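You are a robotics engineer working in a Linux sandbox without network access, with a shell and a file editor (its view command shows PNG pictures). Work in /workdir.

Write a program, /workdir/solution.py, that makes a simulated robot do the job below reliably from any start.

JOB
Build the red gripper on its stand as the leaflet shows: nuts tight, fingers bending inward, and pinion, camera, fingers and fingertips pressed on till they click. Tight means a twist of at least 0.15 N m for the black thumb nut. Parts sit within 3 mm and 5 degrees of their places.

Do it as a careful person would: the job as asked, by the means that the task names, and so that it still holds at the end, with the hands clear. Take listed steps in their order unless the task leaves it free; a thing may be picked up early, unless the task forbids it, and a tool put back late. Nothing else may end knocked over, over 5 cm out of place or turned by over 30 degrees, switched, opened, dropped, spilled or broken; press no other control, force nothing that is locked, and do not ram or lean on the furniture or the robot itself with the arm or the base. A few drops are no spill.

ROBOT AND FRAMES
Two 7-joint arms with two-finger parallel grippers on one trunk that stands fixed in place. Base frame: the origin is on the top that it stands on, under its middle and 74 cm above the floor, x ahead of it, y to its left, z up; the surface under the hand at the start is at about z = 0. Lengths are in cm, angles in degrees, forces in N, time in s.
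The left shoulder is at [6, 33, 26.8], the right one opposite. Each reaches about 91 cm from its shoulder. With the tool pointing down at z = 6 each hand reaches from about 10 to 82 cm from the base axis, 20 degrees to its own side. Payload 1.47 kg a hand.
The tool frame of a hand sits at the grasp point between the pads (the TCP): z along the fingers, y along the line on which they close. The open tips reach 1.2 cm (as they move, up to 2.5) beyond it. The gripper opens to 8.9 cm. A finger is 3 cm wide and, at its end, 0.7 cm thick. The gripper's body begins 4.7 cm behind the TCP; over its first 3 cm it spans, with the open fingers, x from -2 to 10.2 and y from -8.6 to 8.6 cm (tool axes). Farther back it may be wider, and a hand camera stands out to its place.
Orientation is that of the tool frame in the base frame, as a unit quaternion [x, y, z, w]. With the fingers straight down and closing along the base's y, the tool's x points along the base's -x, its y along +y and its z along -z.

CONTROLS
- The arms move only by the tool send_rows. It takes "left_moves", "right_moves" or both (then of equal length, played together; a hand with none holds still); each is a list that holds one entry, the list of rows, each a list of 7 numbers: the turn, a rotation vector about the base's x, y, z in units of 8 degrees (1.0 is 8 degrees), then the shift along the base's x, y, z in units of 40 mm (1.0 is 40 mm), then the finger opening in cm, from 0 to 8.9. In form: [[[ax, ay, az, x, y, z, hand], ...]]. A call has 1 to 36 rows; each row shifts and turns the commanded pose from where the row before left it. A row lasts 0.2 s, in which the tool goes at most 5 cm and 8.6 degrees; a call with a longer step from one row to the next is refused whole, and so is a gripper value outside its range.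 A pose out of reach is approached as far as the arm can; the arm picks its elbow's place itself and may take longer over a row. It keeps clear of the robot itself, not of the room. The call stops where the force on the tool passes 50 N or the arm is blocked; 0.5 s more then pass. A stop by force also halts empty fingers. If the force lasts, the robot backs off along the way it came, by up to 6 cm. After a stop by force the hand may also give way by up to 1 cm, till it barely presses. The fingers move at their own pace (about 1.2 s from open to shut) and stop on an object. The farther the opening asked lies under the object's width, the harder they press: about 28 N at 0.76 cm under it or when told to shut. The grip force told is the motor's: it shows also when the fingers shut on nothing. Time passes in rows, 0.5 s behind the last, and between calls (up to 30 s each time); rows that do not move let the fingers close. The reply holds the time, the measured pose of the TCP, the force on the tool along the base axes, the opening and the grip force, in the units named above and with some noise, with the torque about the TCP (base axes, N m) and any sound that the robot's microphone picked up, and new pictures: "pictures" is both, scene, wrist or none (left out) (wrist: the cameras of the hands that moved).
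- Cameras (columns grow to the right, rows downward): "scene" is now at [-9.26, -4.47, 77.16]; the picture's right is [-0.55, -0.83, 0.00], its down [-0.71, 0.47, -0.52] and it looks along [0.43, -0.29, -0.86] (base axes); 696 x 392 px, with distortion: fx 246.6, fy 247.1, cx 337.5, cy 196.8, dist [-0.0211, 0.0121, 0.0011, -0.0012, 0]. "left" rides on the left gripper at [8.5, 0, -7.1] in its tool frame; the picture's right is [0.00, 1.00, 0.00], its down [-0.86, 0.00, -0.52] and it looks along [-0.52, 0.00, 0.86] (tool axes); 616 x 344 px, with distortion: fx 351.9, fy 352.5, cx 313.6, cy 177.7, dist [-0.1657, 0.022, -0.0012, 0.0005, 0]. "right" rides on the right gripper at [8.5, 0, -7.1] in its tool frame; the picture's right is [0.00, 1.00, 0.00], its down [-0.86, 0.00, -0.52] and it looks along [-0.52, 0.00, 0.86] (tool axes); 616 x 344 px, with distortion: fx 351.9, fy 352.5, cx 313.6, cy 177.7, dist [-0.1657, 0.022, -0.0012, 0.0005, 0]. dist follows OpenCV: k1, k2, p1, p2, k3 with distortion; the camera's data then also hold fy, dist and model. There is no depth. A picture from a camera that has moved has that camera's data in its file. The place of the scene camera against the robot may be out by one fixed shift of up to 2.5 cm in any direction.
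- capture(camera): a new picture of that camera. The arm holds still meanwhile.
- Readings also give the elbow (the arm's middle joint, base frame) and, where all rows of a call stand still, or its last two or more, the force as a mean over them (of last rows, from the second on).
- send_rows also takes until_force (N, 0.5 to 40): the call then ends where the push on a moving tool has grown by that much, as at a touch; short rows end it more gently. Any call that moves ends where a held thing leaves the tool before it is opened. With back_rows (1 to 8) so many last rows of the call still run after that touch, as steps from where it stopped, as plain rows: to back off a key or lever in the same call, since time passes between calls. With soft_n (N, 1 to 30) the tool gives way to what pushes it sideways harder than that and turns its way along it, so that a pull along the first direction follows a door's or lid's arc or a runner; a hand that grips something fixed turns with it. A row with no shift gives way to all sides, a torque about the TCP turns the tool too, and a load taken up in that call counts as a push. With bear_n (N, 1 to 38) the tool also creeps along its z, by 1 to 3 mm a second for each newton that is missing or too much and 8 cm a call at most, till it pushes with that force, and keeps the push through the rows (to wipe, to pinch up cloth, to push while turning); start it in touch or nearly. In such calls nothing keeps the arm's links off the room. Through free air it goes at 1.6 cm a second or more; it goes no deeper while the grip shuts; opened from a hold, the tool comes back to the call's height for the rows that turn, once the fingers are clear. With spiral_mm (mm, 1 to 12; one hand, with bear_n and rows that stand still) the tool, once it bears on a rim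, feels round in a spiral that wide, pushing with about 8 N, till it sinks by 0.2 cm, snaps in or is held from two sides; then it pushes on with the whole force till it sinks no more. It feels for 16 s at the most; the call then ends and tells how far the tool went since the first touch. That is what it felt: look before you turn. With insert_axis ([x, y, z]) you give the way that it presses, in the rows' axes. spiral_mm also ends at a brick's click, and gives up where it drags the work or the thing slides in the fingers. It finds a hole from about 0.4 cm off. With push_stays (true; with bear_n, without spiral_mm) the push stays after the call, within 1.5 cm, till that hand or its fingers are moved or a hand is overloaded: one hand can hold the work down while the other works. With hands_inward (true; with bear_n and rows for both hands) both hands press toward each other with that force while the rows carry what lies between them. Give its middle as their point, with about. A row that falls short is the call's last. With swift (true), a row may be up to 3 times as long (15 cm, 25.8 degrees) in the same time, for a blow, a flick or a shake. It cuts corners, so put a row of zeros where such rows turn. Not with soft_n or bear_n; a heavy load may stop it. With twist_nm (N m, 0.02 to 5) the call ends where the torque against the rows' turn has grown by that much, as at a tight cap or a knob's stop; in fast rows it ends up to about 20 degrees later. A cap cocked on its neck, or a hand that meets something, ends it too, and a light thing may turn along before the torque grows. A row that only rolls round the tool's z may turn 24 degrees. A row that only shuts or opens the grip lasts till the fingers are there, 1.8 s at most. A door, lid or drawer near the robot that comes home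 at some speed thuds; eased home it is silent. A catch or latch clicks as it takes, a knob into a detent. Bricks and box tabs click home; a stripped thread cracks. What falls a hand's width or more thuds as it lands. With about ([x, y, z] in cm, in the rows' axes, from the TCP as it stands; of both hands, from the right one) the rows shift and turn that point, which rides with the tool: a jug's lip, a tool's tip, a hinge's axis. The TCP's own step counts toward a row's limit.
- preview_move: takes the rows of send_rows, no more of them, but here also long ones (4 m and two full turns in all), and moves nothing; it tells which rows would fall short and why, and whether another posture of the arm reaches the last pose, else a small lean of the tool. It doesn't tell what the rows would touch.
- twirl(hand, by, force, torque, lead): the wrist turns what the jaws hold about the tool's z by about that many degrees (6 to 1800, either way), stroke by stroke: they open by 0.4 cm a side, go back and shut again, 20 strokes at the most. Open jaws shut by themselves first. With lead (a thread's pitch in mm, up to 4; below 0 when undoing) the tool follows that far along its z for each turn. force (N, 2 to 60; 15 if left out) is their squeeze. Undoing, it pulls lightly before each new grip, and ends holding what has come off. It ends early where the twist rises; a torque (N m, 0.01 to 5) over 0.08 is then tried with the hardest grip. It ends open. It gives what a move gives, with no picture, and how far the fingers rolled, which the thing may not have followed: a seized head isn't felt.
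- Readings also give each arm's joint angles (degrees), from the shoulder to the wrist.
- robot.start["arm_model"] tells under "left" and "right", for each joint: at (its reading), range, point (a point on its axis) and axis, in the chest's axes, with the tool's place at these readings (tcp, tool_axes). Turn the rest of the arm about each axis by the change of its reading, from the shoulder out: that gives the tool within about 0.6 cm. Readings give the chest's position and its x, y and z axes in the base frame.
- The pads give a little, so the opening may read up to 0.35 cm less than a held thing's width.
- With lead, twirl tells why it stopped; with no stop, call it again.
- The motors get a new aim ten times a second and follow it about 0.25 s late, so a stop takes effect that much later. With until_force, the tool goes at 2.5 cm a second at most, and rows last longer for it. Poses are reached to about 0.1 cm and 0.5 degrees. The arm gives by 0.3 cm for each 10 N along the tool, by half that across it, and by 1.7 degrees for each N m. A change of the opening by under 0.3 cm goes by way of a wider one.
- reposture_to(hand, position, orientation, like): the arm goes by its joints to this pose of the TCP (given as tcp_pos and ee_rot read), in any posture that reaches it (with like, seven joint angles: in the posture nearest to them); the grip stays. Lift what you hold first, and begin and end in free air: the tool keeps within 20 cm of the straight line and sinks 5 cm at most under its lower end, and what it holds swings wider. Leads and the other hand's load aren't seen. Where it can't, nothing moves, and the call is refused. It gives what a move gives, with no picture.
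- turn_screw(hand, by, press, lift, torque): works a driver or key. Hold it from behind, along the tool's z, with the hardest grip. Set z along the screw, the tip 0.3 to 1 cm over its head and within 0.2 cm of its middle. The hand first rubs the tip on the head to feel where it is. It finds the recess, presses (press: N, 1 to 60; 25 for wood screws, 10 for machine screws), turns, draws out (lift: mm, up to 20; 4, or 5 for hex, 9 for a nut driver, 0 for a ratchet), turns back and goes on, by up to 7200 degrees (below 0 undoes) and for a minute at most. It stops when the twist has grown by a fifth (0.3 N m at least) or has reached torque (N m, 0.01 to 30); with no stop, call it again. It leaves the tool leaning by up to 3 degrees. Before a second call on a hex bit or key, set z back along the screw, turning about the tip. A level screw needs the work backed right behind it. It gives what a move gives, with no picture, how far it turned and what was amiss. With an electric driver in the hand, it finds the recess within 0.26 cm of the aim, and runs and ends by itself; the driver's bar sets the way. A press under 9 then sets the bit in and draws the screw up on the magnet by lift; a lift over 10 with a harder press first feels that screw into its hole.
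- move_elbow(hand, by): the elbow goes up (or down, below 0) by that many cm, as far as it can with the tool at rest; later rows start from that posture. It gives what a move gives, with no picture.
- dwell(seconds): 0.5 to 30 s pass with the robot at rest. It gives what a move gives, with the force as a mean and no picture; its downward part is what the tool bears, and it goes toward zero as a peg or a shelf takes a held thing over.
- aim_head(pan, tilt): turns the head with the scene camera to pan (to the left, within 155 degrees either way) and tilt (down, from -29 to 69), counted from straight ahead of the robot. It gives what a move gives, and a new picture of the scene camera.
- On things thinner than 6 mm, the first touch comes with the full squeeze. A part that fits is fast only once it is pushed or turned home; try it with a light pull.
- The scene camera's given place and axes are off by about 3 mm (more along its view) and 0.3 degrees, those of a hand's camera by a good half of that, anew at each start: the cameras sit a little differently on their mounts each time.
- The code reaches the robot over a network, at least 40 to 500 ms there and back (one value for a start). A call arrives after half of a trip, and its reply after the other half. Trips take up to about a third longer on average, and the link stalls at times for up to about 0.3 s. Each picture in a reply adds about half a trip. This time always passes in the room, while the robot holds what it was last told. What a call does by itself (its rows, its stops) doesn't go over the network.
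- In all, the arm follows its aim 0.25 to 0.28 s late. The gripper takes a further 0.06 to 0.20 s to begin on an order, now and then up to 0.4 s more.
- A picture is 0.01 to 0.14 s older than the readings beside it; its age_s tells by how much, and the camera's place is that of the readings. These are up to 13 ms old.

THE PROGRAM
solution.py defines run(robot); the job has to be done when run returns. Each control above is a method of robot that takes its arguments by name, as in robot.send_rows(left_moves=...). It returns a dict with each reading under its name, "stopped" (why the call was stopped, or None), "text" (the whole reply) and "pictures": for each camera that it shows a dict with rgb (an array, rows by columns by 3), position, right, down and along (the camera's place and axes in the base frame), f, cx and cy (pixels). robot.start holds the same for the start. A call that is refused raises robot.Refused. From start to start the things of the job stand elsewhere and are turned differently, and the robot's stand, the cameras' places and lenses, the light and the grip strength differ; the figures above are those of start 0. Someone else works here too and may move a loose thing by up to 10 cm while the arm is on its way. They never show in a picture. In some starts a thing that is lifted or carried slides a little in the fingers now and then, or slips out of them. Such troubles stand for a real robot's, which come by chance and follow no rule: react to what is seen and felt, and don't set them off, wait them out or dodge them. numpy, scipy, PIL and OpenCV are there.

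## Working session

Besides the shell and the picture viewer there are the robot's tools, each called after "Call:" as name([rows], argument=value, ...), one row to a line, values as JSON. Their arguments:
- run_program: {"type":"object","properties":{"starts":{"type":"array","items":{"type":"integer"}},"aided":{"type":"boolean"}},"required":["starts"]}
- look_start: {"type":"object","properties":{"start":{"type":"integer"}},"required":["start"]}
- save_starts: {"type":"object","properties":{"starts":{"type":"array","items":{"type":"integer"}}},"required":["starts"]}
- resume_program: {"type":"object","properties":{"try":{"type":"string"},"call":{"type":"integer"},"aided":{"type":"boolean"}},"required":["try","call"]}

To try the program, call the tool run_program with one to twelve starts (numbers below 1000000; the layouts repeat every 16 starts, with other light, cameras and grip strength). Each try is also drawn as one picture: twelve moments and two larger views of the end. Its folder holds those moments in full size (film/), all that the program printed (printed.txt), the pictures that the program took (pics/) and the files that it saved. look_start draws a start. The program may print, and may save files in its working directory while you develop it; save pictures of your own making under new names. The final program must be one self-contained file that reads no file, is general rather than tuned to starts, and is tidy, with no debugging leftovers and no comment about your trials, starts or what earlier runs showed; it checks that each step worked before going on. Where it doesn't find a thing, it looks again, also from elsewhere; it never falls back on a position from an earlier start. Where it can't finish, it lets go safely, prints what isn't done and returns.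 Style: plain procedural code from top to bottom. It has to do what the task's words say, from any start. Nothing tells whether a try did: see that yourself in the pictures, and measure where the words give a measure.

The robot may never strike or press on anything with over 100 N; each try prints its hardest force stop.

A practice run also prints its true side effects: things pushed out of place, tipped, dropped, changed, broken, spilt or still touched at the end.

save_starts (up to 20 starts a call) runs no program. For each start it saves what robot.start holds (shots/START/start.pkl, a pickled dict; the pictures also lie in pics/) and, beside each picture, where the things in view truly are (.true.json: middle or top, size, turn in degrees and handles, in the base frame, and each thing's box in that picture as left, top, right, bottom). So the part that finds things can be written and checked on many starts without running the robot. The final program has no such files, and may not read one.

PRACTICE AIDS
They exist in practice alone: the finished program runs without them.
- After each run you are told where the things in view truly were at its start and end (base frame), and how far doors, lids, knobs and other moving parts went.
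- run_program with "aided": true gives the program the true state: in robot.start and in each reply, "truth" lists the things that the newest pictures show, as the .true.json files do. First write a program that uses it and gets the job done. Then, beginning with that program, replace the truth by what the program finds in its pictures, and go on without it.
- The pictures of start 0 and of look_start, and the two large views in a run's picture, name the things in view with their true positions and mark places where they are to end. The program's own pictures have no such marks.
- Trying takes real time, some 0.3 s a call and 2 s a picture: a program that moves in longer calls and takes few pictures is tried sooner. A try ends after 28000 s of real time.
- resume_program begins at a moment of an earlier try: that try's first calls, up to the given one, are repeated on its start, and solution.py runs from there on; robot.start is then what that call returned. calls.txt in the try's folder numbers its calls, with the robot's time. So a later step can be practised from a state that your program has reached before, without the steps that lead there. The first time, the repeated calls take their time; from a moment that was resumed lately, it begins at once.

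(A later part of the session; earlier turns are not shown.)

```bash
cd /workdir && cat runs/030_start121/log.txt | cut -c1-220 | sed -n 1,80p; cat src/20_models.py
```

```text
54 #33 === SPOIL finger 115
54 #33 fetch finger right [ 17.936 -51.188] 0.000 1.176 (0 180 -30 0.900 0) [-77  -5   0 162  29  49  23] False 45.170 3.693
91 #39 calibrate right 3 [ 0.111 -0.079 -0.236  0.087  0.05   0.     0.255 -0.062 -0.073] 0.808 [ 29.406 -37.753   0.   ]
98 #43   seen (([ 18.124 -51.292] 0.700 0.719 0.000))
104 #44   down False [ 0.019 -0.13  -0.066]
105 #45   grip 2.200 24.900 (-0.700 0.400 -0.500)
105 #46   load finger [ 0.14  -0.012 -0.    -0.     0.    -0.288] 0.518
107 #47 set down finger [ 14.35  -58.643   1.719] 114.609 38.400 [-106   24    0  137   38   73 -166] -1.801 7.246
113 #49   load finger [ 0.031 -0.     0.     0.     0.    -0.   ] 0.552
118 #50   down True [ 0.103 -0.05  -0.209]
136 #61   likeliest finger ((115 0.680 0.680) (115 0.700 0.700) (68 0.250 -0.310) (115 0.280 0.280) (58 0.270 0.040) (82 0.260 0.260) (105 0.280 -0.130) (82 0.370 0.370))
136 #61   inspected finger [ 11.934 -60.149   0.836] [-0.787 -0.455 -0.416] 0.696 4
136 #61 === MEND finger 114.609
136 #61 fetch finger right [ 14.284 -58.79 ] 114.609 3 (0 0 -36 0.900 0) [-96   6   0 151  37  53  24] False 27.434 2.087
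142 #64   stand [ 29.365 -38.105  -0.003] [ 0.096  0.021 -0.003 -0.002  0.004 -0.031] 0.732
142 #64   perched [-0.066 -0.021] 0.778
142 #64   seen (([ 14.226 -58.899] None None None))
146 #65   down False [ 0.002  0.019 -0.009]
148 #66   grip 2.200 24.500 (-0.100 0.400 -0.200)
148 #67   load finger [0.052 0.036 0.    0.    0.    0.224] 0.525
150 #68 set down finger [ 12.255 -59.852   0.   ] 0.000 35.200 [-108   26    0  133   37   76 -166] -1.703 -16.971
150 #69 REFUSED reposture_to it found no way there; nothing moved
157 #71   load finger [ 0.055  0.     0.    -0.    -0.    -0.   ] 0.511
162 #72   down True [ 0.012  0.042 -0.106]
165 #74 fetch finger right [ 12.255 -59.852] 0.000 1.300 (0 0 0 0 0) [ -77  -10    0  168    0   22 -107] True 4.960 4.000
171 #78   seen ()
171 #78 fetch finger right [ 23.938 -64.366] 0.000 1.054 (0 180 0 0 0) [ -60    4    0  152    0   24 -149] True 4.143 4.000
174 #80   seen (([ 23.925 -64.319] 0.885 0.685 0.000))
180 #81   down False [-0.044 -0.1    0.055]
181 #82   grip 2.220 24.900 (1.000 0.300 0.100)
181 #83   load finger [-0.026 -0.04   0.    -0.     0.    -0.956] 0.528
184 #84 === FETCHED True 1
184 #84 set down finger [ 56.    -12.295   0.   ] 0.000 0.000 [ 22  30   0 112   0  38 -69] -2.878 -18.357
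189 #88   load finger [ 0.024 -0.     0.     0.     0.     0.   ] 0.473
194 #89   down True [-0.002  0.007  0.015]
198 #92 === SPOIL pinion 90
198 #92 fetch pinion left [  5.838 -23.602] 0.000 1.386 (0 0 58 0 0) [137  72 -35  75 146 -49 -60] False 69.356 0.432
204 #95 calibrate left 0 [0. 0. 0. 0. 0. 0. 0. 0. 0.] 0.000 [ 29.365 -38.105  -0.003]
206 #96   no way left [-90  -3  -9  99   0  84   0] [143  66 -35  78 147 -54 -61] 0
206 #96 fetch pinion left [  5.838 -23.602] 0.000 1.386 (0 0 58 0 0) [146  63 -35 101 119 -31 -37] False 69.540 0.556
206 #96 calibrate left 0 [0. 0. 0. 0. 0. 0. 0. 0. 0.] 0.000 [ 29.365 -38.105  -0.003]
206 #96   no way left [-90  -3  -9  99   0  84   0] [153  55 -35 106 123 -36 -41] 0
206 #96 fetch pinion left [  5.838 -23.602] 0.000 1.386 (0 0 58 0 0) [137  72 -35  75 146 -49 -60] False 72.356 0.432
206 #96 calibrate left 0 [0. 0. 0. 0. 0. 0. 0. 0. 0.] 0.000 [ 29.365 -38.105  -0.003]
206 #96   no way left [-90  -3  -9  99   0  84   0] [143  66 -35  78 147 -54 -61] 0
206 #96 fetch pinion left [  5.838 -23.602] 0.000 1.386 (0 0 58 0 0) [146  63 -35 101 119 -31 -37] False 73.540 0.556
206 #96 calibrate left 0 [0. 0. 0. 0. 0. 0. 0. 0. 0.] 0.000 [ 29.365 -38.105  -0.003]
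206 #96   no way left [-90  -3  -9  99   0  84   0] [153  55 -35 106 123 -36 -41] 0
206 #96 === MEND pinion 0.000
206 #96 fetch pinion right [  5.838 -23.602] 0.000 3 (0 0 -36 -0.450 0) [ 91 -14   0 172   0  58   0] False 29.746 0.394
236 #104   seen (([  5.95  -23.629] 0.968 0.549 0.250))
242 #106   down False [ 0.027 -0.15   0.013]
244 #107   grip 1.970 24.900 (-0.200 -0.600 0.100)
244 #108   load pinion [ 0.026  0.025  0.    -0.     0.     0.   ] 0.609
246 #109 set down pinion [32. -2.  0.] 0.000 0.000 [ 36  13   0 142  64  41  40] -1.908 -17.053
252 #112   load pinion [ 0.033 -0.     0.    -0.    -0.     0.   ] 0.536
257 #113   down True [-0.     0.068 -0.005]
260 #115 fetch pinion right [32. -2.] 0.000 1.300 (0 0 0 0 0) [ 50  11   0 143   0  27 -85] True 5.023 4.000
266 #119   seen (([32.105 -2.156] 0.902 0.498 0.250))
271 #120   down False [-0.003  0.03  -0.087]
273 #121   grip 1.890 24.500 (0.700 -0.100 0.100)
273 #122   load pinion [ 0.105 -0.017  0.     0.    -0.     0.   ] 0.421
275 #123 === FETCHED True 1
275 #123 set down pinion [32. -2.  0.] 0.000 0.000 [ 50  11   0 142   0  27 -85] -2.451 -17.928
276 #125   load pinion [ 0.009  0.    -0.     0.    -0.     0.   ] 0.516
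281 #126   down True [ 0.024  0.068 -0.005]
284 #129 === SPOIL cover edge
284 #129 fetch cover right [ 40.123 -56.956] 0.000 1.305 (0 0 45 0 0) [-17  17   0 140 -74  47 148] False 56.549 2.523
293 #133   seen (([ 39.955 -56.918] 0.849 0.894 0.000))
299 #134   down False [-0.085 -0.035 -0.051]
300 #135   grip 4.990 24.900 (-0.300 1.000 -1.200)
300 #136   load cover [0.048 0.004 0.    0.    0.    0.101] 0.880
302 #137 set down cover [ 36.358 -63.381   3.9  ] 90.000 73.895 [-69  25   0 123  68  66 -16] -3.052 95.948
308 #140   load cover [ 0.056  0.    -0.     0.    -0.     0.   ] 0.759
312 #141   down True [ 0.079  0.022 -0.006]
329 #152   likeliest cover ((87 0.280 0.280) (90 0.820 0.790) (90 0.770 0.740) (90 0.810 0.780))
329 #152   inspected cover [ 34.686 -64.839   3.886] [-0.38  -0.925 -0.   ] 0.791 4
329 #152 === MEND cover 90.000
329 #152 fetch cover right [ 34.958 -64.178] 90.000 3 (0 17) [-48   7   0 137   0  36 155] False 33.363 4.000
336 #155   stand [ 29.414 -37.929   0.002] [-0.176  0.049  0.002  0.    -0.     0.023] 0.847
# ---------------------------------------------------------------- the kit, measured in cm

NUT_TORQUE = 0.22
STUDS = [(-6.2, 3.1), (6.2, 3.1), (-6.2, -3.1), (6.2, -3.1)]
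HOUSING_TOP, DECK_BOTTOM, DECK_FLOOR, COVER_BOTTOM, COVER_TOP, STUD_TOP = 3.77, 5.97, 6.57, 7.57, 8.37, 9.55


def eared_plate(z0, z1):
    ear = np.array([[4.6, -2.5], [5.7, -3.9], [6.6, -3.9], [7, -3.5], [7, 3.5], [6.6, 3.9], [5.7, 3.9], [4.6, 2.5]])
    return [box(-4.65, 4.65, -2.5, 2.5, z0, z1), prism(ear, z0, z1), prism(-ear, z0, z1)]


def ring(radius, z):
    return loop(circle(radius, corners=12), z)


def tube(radius, height, bore):
    return shape([prism(circle(radius), 0, height)], [loop(circle(bore, corners=12), z) for z in (0, height)])


STAND = shape(
    [box(-8.45, 8.45, -5.47, 5.47, 0, 0.72), prism(circle(3.13), 0.72, 1.37)] + eared_plate(2.0, HOUSING_TOP)
    + [prism(circle(0.24, x, y, 12), HOUSING_TOP, STUD_TOP) for x, y in STUDS]
    + [prism(circle(0.39, x, y, 12), 0.72, 1.04) for x in (-7.7, 7.7) for y in (-4.7, 4.7)],
    [loop(rectangle(-3.07, 1.07, -1.17, 1.17), HOUSING_TOP), loop(rectangle(2.93, 4.27, -1.77, 1.77), HOUSING_TOP)],
    0.25)
POCKETS = [faces(box(-3.07, 1.07, -1.17, 1.17, HOUSING_TOP - 1.4, HOUSING_TOP)), faces(box(2.93, 4.27, -1.77, 1.77, HOUSING_TOP - 1.4, HOUSING_TOP))]
LEAFLET = shape([prism(rectangle(-21.3, 21.3, 0, 19), 0, 27, rectangle(-21.3, 21.3, 14.5, 14.8))], spacing=1.0)
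SHAPES = {
    "driver": shape([box(-0.58, 0.58, -1.68, 1.68, 0, 3.16)],
                    [loop(rectangle(-0.58, 0.58, -1.68, 1.68), z) for z in (0.47, 2.23)]),
    "servo": shape([box(-1.98, 1.98, -1.08, 1.08, 0, 3.36), prism(circle(0.3, 1, 0, 12), 3.36, 5.0)],
                   [loop(rectangle(-1.98, 1.98, -1.08, 1.08), z) for z in (0.66, 2.56)]),
    "sleeve": tube(0.69, 2.19, 0.33),
    "deck": shape(eared_plate(0, 0.6) + [prism(circle(0.73, x, y, 20), 0.6, 1.58) for x, y in STUDS]
                  + [prism(side * rectangle(-5.2, 5.2, 2.17, 2.5), 0.6, 1.56) for side in (1, -1)],
                  [loop(circle(0.3, x, y, 12), z) for x, y in STUDS for z in (0, 1.58)]
                  + [loop(circle(0.49, corners=16), z) for z in (0, 0.6)], 0.25),
    "pinion": tube(0.96, 0.86, 0.32),
    "slider": shape([box(-1.0, 0.9, -2.1, 0.8, 0, 0.86), box(0.85, 5.5, -2.1, -0.96, 0, 0.86),
                     box(-0.59, 0.59, -0.59, 0.59, 0.86, 3.02)]),
    "cover": shape(eared_plate(0, 0.79) + [prism(circle(0.39, corners=16), 0.79, 1.43)],
                   [loop(circle(0.31, x, y, 12), z) for x, y in STUDS for z in (0, 0.79)]
                   + [loop(side * rectangle(2.35, 4.65, -0.7, 0.7), z) for side in (1, -1) for z in (0, 0.79)], 0.25),
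    "nut": shape([prism(circle(0.56), 0, 0.81), prism(circle(1.0), 0.81, 1.96)],
                 [loop(circle(0.33, corners=12), z) for z in (0, 1.96)]),
    "camera": shape([prism(circle(1.07), 0, 1.32), prism(circle(1.07), 1.32, 1.53, circle(0.93))],
                    [loop(circle(0.57, corners=20), 1.53), loop(circle(0.38, corners=12), 1.53)]),
    "finger": shape([box(-1.08, 1.08, -1.08, 1.08, 0, 1.77),
                     prism(rectangle(-1.08, 0.96, -1.08, 1.08), 1.77, 4.37, rectangle(0.54, 1.67, -0.85, 0.85)),
                     box(0.72, 1.5, -0.68, 0.68, 4.37, 5.7)]),
    "fingertip": shape([box(-0.74, 0.74, -1.03, 1.03, 0, 1.98)]),
    "brass nut": shape([prism(circle(0.55), 0, 0.7), prism(circle(0.97), 0.7, 1.7)], [ring(0.3, 1.7)]),
    "stand": STAND,
}
SHAPES["driver"]["weights"][SHAPES["driver"]["points"][:, 2] > 2.4] *= 0.3
# What shows of a built part where the next one goes onto it, if that is but a little of it.
GUIDES = {"servo": shape([prism(circle(0.31, 1, 0, 20), 4.0, 4.9, circle(0.22, 1, 0, 20))], spacing=0.05)}
COUNTS = {"driver": 1, "servo": 1, "sleeve": 4, "deck": 1, "pinion": 1, "slider": 2, "cover": 1, "nut": 4, "camera": 1,
          "finger": 2, "fingertip": 2}
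ROUND = ("sleeve", "pinion", "nut", "camera", "brass nut")
TWO_WAY = ("driver", "deck", "cover", "fingertip")
REVERSIBLE = ("sleeve", "pinion")
CLICKING = ("pinion", "camera", "finger", "fingertip")
SLIDING = ("slider", "finger", "fingertip")
TINTS = {"driver": ("green", "grey"), "servo": ("purple", "dark"), "sleeve": ("grey",), "deck": ("grey",),
         "pinion": ("yellow",), "slider": ("yellow",), "cover": ("red",), "nut": ("dark",), "camera": ("grey",),
         "finger": ("red",), "fingertip": ("dark",), "brass nut": ("yellow",)}
# Two rings on a part's top, and the bounds of how much brighter the first is than the second.
CONTRASTS = {"nut": [(ring(0.62, 1.96), ring(0.08, 1.96), 0.12, 9), (ring(0.55, 1.96), ring(0.8, 1.96), -0.25, 0.25)],
             "camera": [(ring(0.47, 1.53), ring(0.85, 1.53), 0.55, 9), (ring(0.98, 1.45), ring(0.85, 1.53), -9, 0.08)],
             "sleeve": [(ring(0.5, 2.19), ring(0.08, 2.19), 0.2, 9), (ring(0.5, 2.19), ring(0.95, 2.19), -0.25, 0.9)],
             "fingertip": [(ring(0.5, 1.98), ring(0.08, 1.98), -0.1, 0.1)]}
# What tells a part's ends apart: a face's normal, two sets of points on it, and the weights of their difference in shade.
END_MARKS = {"fingertip": [((0, 0, -1), ring(1, 0)[::3] * [0.6, 0.88, 1], ring(1, 0) * [0.2, 0.45, 1], (2, 0, 0))],
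             "camera": [((0, 0, 1), ring(0.47, 1.53), ring(0.85, 1.53), (2, 0, 0))],
             "cover": [((0, 0, 1), ring(1.5, 0.79), np.linspace([0, 0, 0.55], [0, 0, 0.75], 3), (4, 0, 0))],
             "driver": [((side, 0, 0), *[np.linspace([0.58 * side, -1.5, z], [0.58 * side, 1.5, z], 9) for z in (1.85, 2.65)], (0, 0, 4))
                        for side in (1, -1)]}
```

```bash
cd /workdir && cat src/10_geom.py src/45_move.py src/47_travel.py
```

```text
import re
from itertools import product
from types import SimpleNamespace

import cv2
import numpy as np
from scipy.sparse.csgraph import dijkstra
from scipy.spatial import ConvexHull
from scipy.spatial.transform import Rotation


# ---------------------------------------------------------------- frames (4 x 4 matrices; cm and degrees)

def frame(x=0.0, y=0.0, z=0.0, yaw=0.0):
    c, s = np.cos(np.radians(yaw)), np.sin(np.radians(yaw))
    return np.array([[c, -s, 0, x], [s, c, 0, y], [0, 0, 1, z], [0, 0, 0, 1.0]])


def nudge(shift=(0, 0, 0), turn=(0, 0, 0)):
    pose = np.eye(4)
    pose[:3, :3] = cv2.Rodrigues(np.radians(np.array(turn, float)))[0]
    pose[:3, 3] = shift
    return pose


def inverse(pose):
    back = np.eye(4)
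    back[:3, :3] = pose[:3, :3].T
    back[:3, 3] = -pose[:3, 3] @ pose[:3, :3]
    return back


def carry(pose, points):
    return np.asarray(points, float) @ pose[:3, :3].T + pose[:3, 3]


def turn_between(start, end):
    return Rotation.from_matrix(end[:3, :3] @ start[:3, :3].T).as_rotvec(degrees=True)


def yaw_of(pose):
    return np.degrees(np.arctan2(pose[1, 0], pose[0, 0]))


def wrap(angle, period=360.0):
    return (angle + period / 2) % period - period / 2


def norm(vector):
    return np.linalg.norm(vector, axis=-1)


# ---------------------------------------------------------------- shapes made of convex solids

def rectangle(x0, x1, y0, y1):
    return np.array([[x0, y0], [x1, y0], [x1, y1], [x0, y1]], float)


def circle(radius, x=0.0, y=0.0, corners=28):
    angle = np.arange(corners) * 2 * np.pi / corners
    return np.c_[x + radius * np.cos(angle), y + radius * np.sin(angle)]


def loop(outline, z):
    return np.c_[outline, np.full(len(outline), z)]


def prism(outline, z0, z1, top=None):
    return np.array([loop(outline, z0), loop(outline if top is None else top, z1)])


def box(x0, x1, y0, y1, z0, z1):
    return prism(rectangle(x0, x1, y0, y1), z0, z1)


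def faces(solid):
    planes = ConvexHull(solid.reshape(-1, 3)).equations
    return planes[np.unique(planes.round(4) + 0.0, axis=0, return_index=True)[1]]


def depth_in(planes, points):
    """How far each point lies outside the nearest solid (below 0: inside)."""
    return np.min([(points @ p[:, :3].T + p[:, 3]).max(-1) for p in planes], axis=0)


def shape(solids, marks=(), spacing=0.15):
    """Solids, with sample points along their creases, along drawn marks and down their round sides."""
    planes = [faces(solid) for solid in solids]
    lines = []
    for low, high in solids:
        for ring in (low, high):
            lines += [(a, b, 0, None) for a, b in zip(ring, np.roll(ring, -1, 0))]
        sides = np.cross(np.roll(low, -1, 0) - low, high - low)
        for k in range(len(low)):
            lines.append((low[k], high[k], 0, None) if len(low) < 12 else (low[k], high[k], 2, sides[[k - 1, k]]))
    for ring in marks:
        lines += [(a, b, 1, None) for a, b in zip(ring, np.roll(ring, -1, 0))]
    points, ways, sorts, flanks, lengths = [], [], [], [], []
    for a, b, sort, flank in lines:
        count = max(1, int(round(norm(b - a) / spacing)))
        for k in range(count):
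            points.append(a + (b - a) * (k + 0.5) / count)
            ways.append((b - a) / norm(b - a))
            sorts.append(sort)
            flanks.append(np.zeros((2, 3)) if flank is None else flank)
            lengths.append(norm(b - a) / count / spacing)
    points, ways, sorts, flanks, lengths = map(np.array, (points, ways, sorts, flanks, lengths))
    across = np.cross(ways, [0.31, 0.43, 0.85])
    across /= norm(across)[:, None]
    angle = np.arange(16)[:, None, None] * np.pi / 8
    probes = points + 0.02 * (np.cos(angle) * across + np.sin(angle) * np.cross(ways, across))
    buried = (depth_in(planes, probes) < 0).sum(0)
    keep = np.where(sorts == 0, (buried != 8) & (buried < 15), buried < 12)
    return dict(solids=solids, planes=planes, points=points[keep], ways=ways[keep], round=sorts[keep] == 2,
                flanks=flanks[keep], weights=np.minimum(lengths[keep], 1.0),
                corners=np.vstack([solid.reshape(-1, 3) for solid in solids]))


def hidden(planes, points, eye, margin=-0.012):
    """Which points a solid hides from the eye."""
    blocked = np.zeros(len(points), bool)
    for p in planes:
        near = points @ p[:, :3].T + p[:, 3] - margin
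        far = p[:, :3] @ eye + p[:, 3] - margin
        share = near / np.where(np.abs(near - far) < 1e-9, 1e-9, near - far)
        enter = np.where(near > 0, np.where(far > 0, 2.0, share), 0.0).max(1)
        leave = np.where((near <= 0) & (far > 0), share, 1.0).min(1)
        blocked |= enter < leave
    return blocked


def seen_edges(model, eye):
    sight = eye - model["points"]
    facing = np.einsum("nkj,nj->nk", model["flanks"], sight) > 0
    index = np.flatnonzero(~model["round"] | (facing[:, 0] != facing[:, 1]))
    return index[~hidden(model["planes"], model["points"][index], eye)]


# ---------------------------------------------------------------- moving and looking

def order(w, name, **arguments):
    reply = getattr(w.robot, name)(**arguments)
    w.read.update(reply)
    w.heard += "".join(line for line in reply["text"].splitlines() if line.startswith("heard"))
    return reply


def offset_of(w, hand):
    """How far the tool's place as its camera tells it lies from its reading."""
    return np.median(w.offsets[hand], axis=0)


def tool(w, hand):
    pose = np.eye(4)
    pose[:3, :3] = Rotation.from_quat(w.read[hand + "_ee_rot"]).as_matrix()
    pose[:3, 3] = w.read[hand + "_tcp_pos"] + offset_of(w, hand)
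    return pose


def joints(w, hand):
    return np.array(w.read[hand + "_joint angles"], float)


def opening_of(w, hand):
    return w.read[hand + "_gripper_width"]


def raised(pose, height):
    return frame(z=height) @ pose


def between(start, end, share):
    pose = nudge(turn=share * turn_between(start, end)) @ start
    pose[:3, 3] = start[:3, 3] + share * (end[:3, 3] - start[:3, 3])
    return pose


def play(w, hand, poses, **options):
    """Sends one row for each of these poses of the tool, and keeps track of the pose that the robot then aims at."""
    legs = list(zip([w.aim[hand], *poses], poses))
    rows = np.array([[*turn_between(a, b) / 8, *(b[:3, 3] - a[:3, 3]) / 4, w.grip[hand]] for a, b in legs])
    reply = order(w, "send_rows", **{hand + "_moves": [rows.tolist()]}, **options)
    w.aim[hand] = tool(w, hand) if reply["stopped"] or "out of reach" in reply["text"] or "bear_n" in options else poses[-1]
    if "row's line" in (reply["stopped"] or ""):
        passed = [between(a, b, share) for a, b in legs for share in np.linspace(0, 1, 12)]
        w.aim[hand] = min(passed, key=lambda pose: norm(pose[:3, 3] - tool(w, hand)[:3, 3]))
    return reply


def eased(length, pace):
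    """Shares of a way, for rows that go at most pace cm each and that ease in and out."""
    count = int(np.clip(np.ceil(length / pace * 1.6), 2, 30))
    return (1 - np.cos(np.linspace(0, np.pi, count + 1)[1:])) / 2


def glide(w, hand, goal, pace=2.0, **options):
    start = w.aim[hand]
    length = max(norm(goal[:3, 3] - start[:3, 3]), norm(turn_between(start, goal)) / 2.5)
    return play(w, hand, [between(start, goal, share) for share in eased(length, pace)], **options)


def set_grip(w, hand, opening):
    w.grip[hand] = float(np.clip(opening, 0, WIDE))
    return play(w, hand, [w.aim[hand]])


def jump(w, hand, pose, angles):
    """One move by the joints; False if the robot refuses it or stops short."""
    try:
        reply = order(w, "reposture_to", hand=hand, position=list(map(float, pose[:3, 3] - offset_of(w, hand))),
                      orientation=list(map(float, Rotation.from_matrix(pose[:3, :3]).as_quat())),
                      like=list(map(float, angles)))
    except w.robot.Refused:
        return False
    w.aim[hand] = tool(w, hand) if reply["stopped"] else pose
    return not reply["stopped"]


def look(w, hand):
    view = make_view(order(w, "capture", camera=hand)["pictures"][hand], w.correction[hand])
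    view.update(hand=hand, tool=view["told"] @ inverse(MOUNT),
                blockers=[(finger_solids(opening_of(w, hand)), inverse(MOUNT @ w.correction[hand]))])
    w.offsets[hand].append(view["tool"][:3, 3] - w.read[hand + "_tcp_pos"])
    return view


def overview(w, picture):
    """A picture of the head's camera, with the arms that stand in its way as balls."""
    arms = [[*arm_balls(w, hand, joints(w, hand))[1][0], [*carry(tool(w, hand), [2, 0, -7]), 11], [*SHOULDERS[hand], 27, 9]]
            for hand in OTHER]
    return dict(make_view(picture, np.eye(4)), arms=np.vstack(arms))
# ---------------------------------------------------------------- finding a way for the arm

def surroundings(w, skip=None):
    return w.fixed + w.clutter + [part for thing in w.things if thing is not skip for part in thing["obstacles"]]


def load_balls(w, hand):
    """The hand at its present opening, with what it holds."""
    balls = hand_balls(opening_of(w, hand))
    if w.held and w.held["hand"] == hand:
        inside = SHAPES[w.held["kind"]]["points"][::6]
        balls = np.vstack([balls, np.c_[carry(w.held["in_hand"], inside), np.full(len(inside), 0.3)]])
    return balls


def room_at(w, hand, angles, balls, obstacles):
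    poses = forward(w, hand, angles)[0]
    return np.minimum(room_for_arm(w, hand, angles, obstacles), room_for_hand(w, hand, poses, balls, obstacles))


def room_on_leg(w, hand, start, end, balls, obstacles):
    """The least room, up to 2 cm, while the joints turn straight from one posture to the other; tight ends don't count."""
    angles = np.linspace(start, end, 3 + int(np.abs(end - start).max() / 2.5))
    room = room_at(w, hand, angles, balls, obstacles)
    places = forward(w, hand, angles)[0][:, :3, 3]
    needed = np.minimum(room[0] + 0.1 * norm(places - places[0]), room[-1] + 0.1 * norm(places - places[-1]))
    return room[room < needed - 0.4].min(initial=2.0) if places[:, 2].min() > places[[0, -1], 2].min() - 4 else 0.0


def way_points(w, hand, start, end):
    """Postures with the tool upright: above the start and the end, and at other bearings, with either's wrist roll."""
    ends, places, rolls = forward(w, hand, [start, end])[0], [], []
    for pose in ends:
        out = pose[:2, 3] - 20 * pose[:2, 2] - SHOULDERS[hand]
        places += [(*(SHOULDERS[hand] + out * min(max(norm(out), 27), radius) / norm(out)), max(height, pose[2, 3]))
                   for height, radius in ((16, 70), (23, 70), (32, 64), (22, 48), (23, 35), (36, 33), (28, 21), (58, 27))]
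    for bearing, (height, radius) in product(range(-120, 121, 40), ((22, 46), (36, 33), (28, 21), (16, 25))):
        places.append((frame(*SHOULDERS[hand], height, bearing) @ frame(radius))[:3, 3])
    angles, spare = postures(w, hand, [frame(*place, 180) @ DOWN for place in places])
    angles = angles[(spare > -50) & (angles[:, 3] > 20) & (angles[:, 3] < 178)]
    rolls = [np.clip(wrap(given[6] + given[4] * (abs(given[4]) > 60)), -170, 170) for given in (start, end)]
    return np.array([[*posture[:6], roll] for posture in angles for roll in rolls])


def leg_name(start, end):
    return tuple(np.round(np.r_[start, end] / 4))


def find_way(w, hand, end, verdicts):
    """Postures to pass through on the way to the end posture, or None; verdicts holds the room known of single legs."""
    start, balls, obstacles = joints(w, hand), load_balls(w, hand), surroundings(w)

    def room(a, b):
        if leg_name(a, b) not in verdicts:
            verdicts[leg_name(a, b)] = room_on_leg(w, hand, a, b, balls, obstacles)
        return verdicts[leg_name(a, b)]

    if room(start, end) == 2:
        return [end]
    nodes = way_points(w, hand, start, end)
    nodes = np.vstack([start, end, nodes[room_at(w, hand, nodes, balls, obstacles) > 1.5]])
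    lengths, narrow = 40 + np.abs((nodes[:, None] - nodes) * [1, 1, 1, 1, 0.7, 0.7, 0.4]).max(2), set()
    for _ in range(400):
        before, way = dijkstra(lengths, indices=0, return_predecessors=True)[1], [1]
        if before[1] < 0:
            break
        while way[0]:
            way.insert(0, before[way[0]])
        leg = next((leg for leg in zip(way, way[1:]) if leg not in narrow and room(*nodes[list(leg)]) < 2), None)
        if leg is None:
            return list(nodes[way[1:]])
        narrow.add(leg)
        lengths[leg] = lengths[leg] + 200 if room(*nodes[list(leg)]) > 1 else 0
    return None


def follow_leg(w, hand, start, end, pose, limit):
    """Turns the joints straight to the end posture, in pieces whose arcs stay within limit of their chords."""
    places = forward(w, hand, np.linspace(start, end, 9))[0][:, :3, 3]
    arc = norm(places - np.linspace(places[0], places[-1], 9)).max()
    if arc < limit and np.abs(end - start)[:6].max() < 100:
        if jump(w, hand, forward(w, hand, end)[0][0] if pose is None else pose, end):
            return True
        if w.read["stopped"] or arc < 3 or limit < 5:
            return False
        limit = 4.5
    middle = (start + end) / 2
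    return follow_leg(w, hand, start, middle, None, limit) and follow_leg(w, hand, middle, end, pose, limit)


def step_out(w, hand):
    """A short straight move to where the arm has more room; False if there is none."""
    shifts = [frame(yaw=yaw)[:3, :3] @ [out, 0, up] for yaw in range(0, 360, 45) for out, up in ((0, 4), (3, 3), (5, 0.5))]
    paths = np.array([[nudge(share * shift) @ w.aim[hand] for share in (0, 0.25, 0.5, 0.75, 1)] for shift in shifts])
    angles, spare = postures(w, hand, paths, seed=joints(w, hand))
    room = room_at(w, hand, angles, load_balls(w, hand), surroundings(w)).reshape(-1, 5)
    gain = np.where((spare.reshape(-1, 5)[:, 1:].min(1) > 1) & (room.min(1) > room[:, 0] - 0.2), room[:, -1] - room[:, 0], -9)
    return gain.max() > -0.2 and not glide(w, hand, paths[gain.argmax(), -1])["stopped"]


def travel(w, hand, pose, angles):
    """Takes the tool through free air to this pose, with the arm at these angles; tries other ways where one is refused."""
    verdicts, w.read["stopped"] = {}, None
    for attempt in range(6):
        way = find_way(w, hand, angles, verdicts)
        if way is None or attempt == 3:
            log("  no way", hand, joints(w, hand), angles, attempt)
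            cramped = room_at(w, hand, joints(w, hand)[None], load_balls(w, hand), surroundings(w))[0] < 1.8
            if not ((cramped or way) and attempt < 4 and step_out(w, hand)):
                break
            continue
        for start, end in zip([joints(w, hand)] + way, way):
            if not follow_leg(w, hand, start, end, pose if end is way[-1] else None, 8 if w.held else 14):
                verdicts[leg_name(start, end)] = verdicts[leg_name(joints(w, hand), end)] = 0.0
                break
        else:
            return True
        if w.read["stopped"]:
            return False
    w.shunned.append((hand, angles))
    return False


def park(w, hand):
    """Takes the arm as far from the middle of the bench as the room allows."""
    side = 1 if hand == "left" else -1
    poses = np.array([frame(*SHOULDERS[hand], height, side * bearing) @ frame(radius, 0, 0, 180) @ DOWN
                      for bearing in range(-60, 101, 10) for height, radius in ((36, 31), (36, 46), (56, 27), (56, 38))])
    angles, spare = postures(w, hand, poses)
    free = np.flatnonzero((spare > 3) & (room_at(w, hand, angles, hand_balls(WIDE), w.fixed) > 3.5))
    centres = np.concatenate([arm_balls(w, hand, angles)[1][:, 2:, :3], poses[:, None, :3, 3]], 1)
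    merit = sum(norm(centres - probe).min(1) for probe in ([32, side * 15, 22], [12, 0, 45])) - 0.1 * poses[:, 2, 3]
    parked = any(travel(w, hand, poses[k], angles[k]) for k in sorted(free, key=lambda k: -merit[k])[:24:2])
    w.rest[hand] = joints(w, hand)
    return parked


def use_arm(w, hand):
    """Gets the other arm out of the way."""
    if w.busy != hand:
        park(w, OTHER[hand])
    w.busy = hand
```

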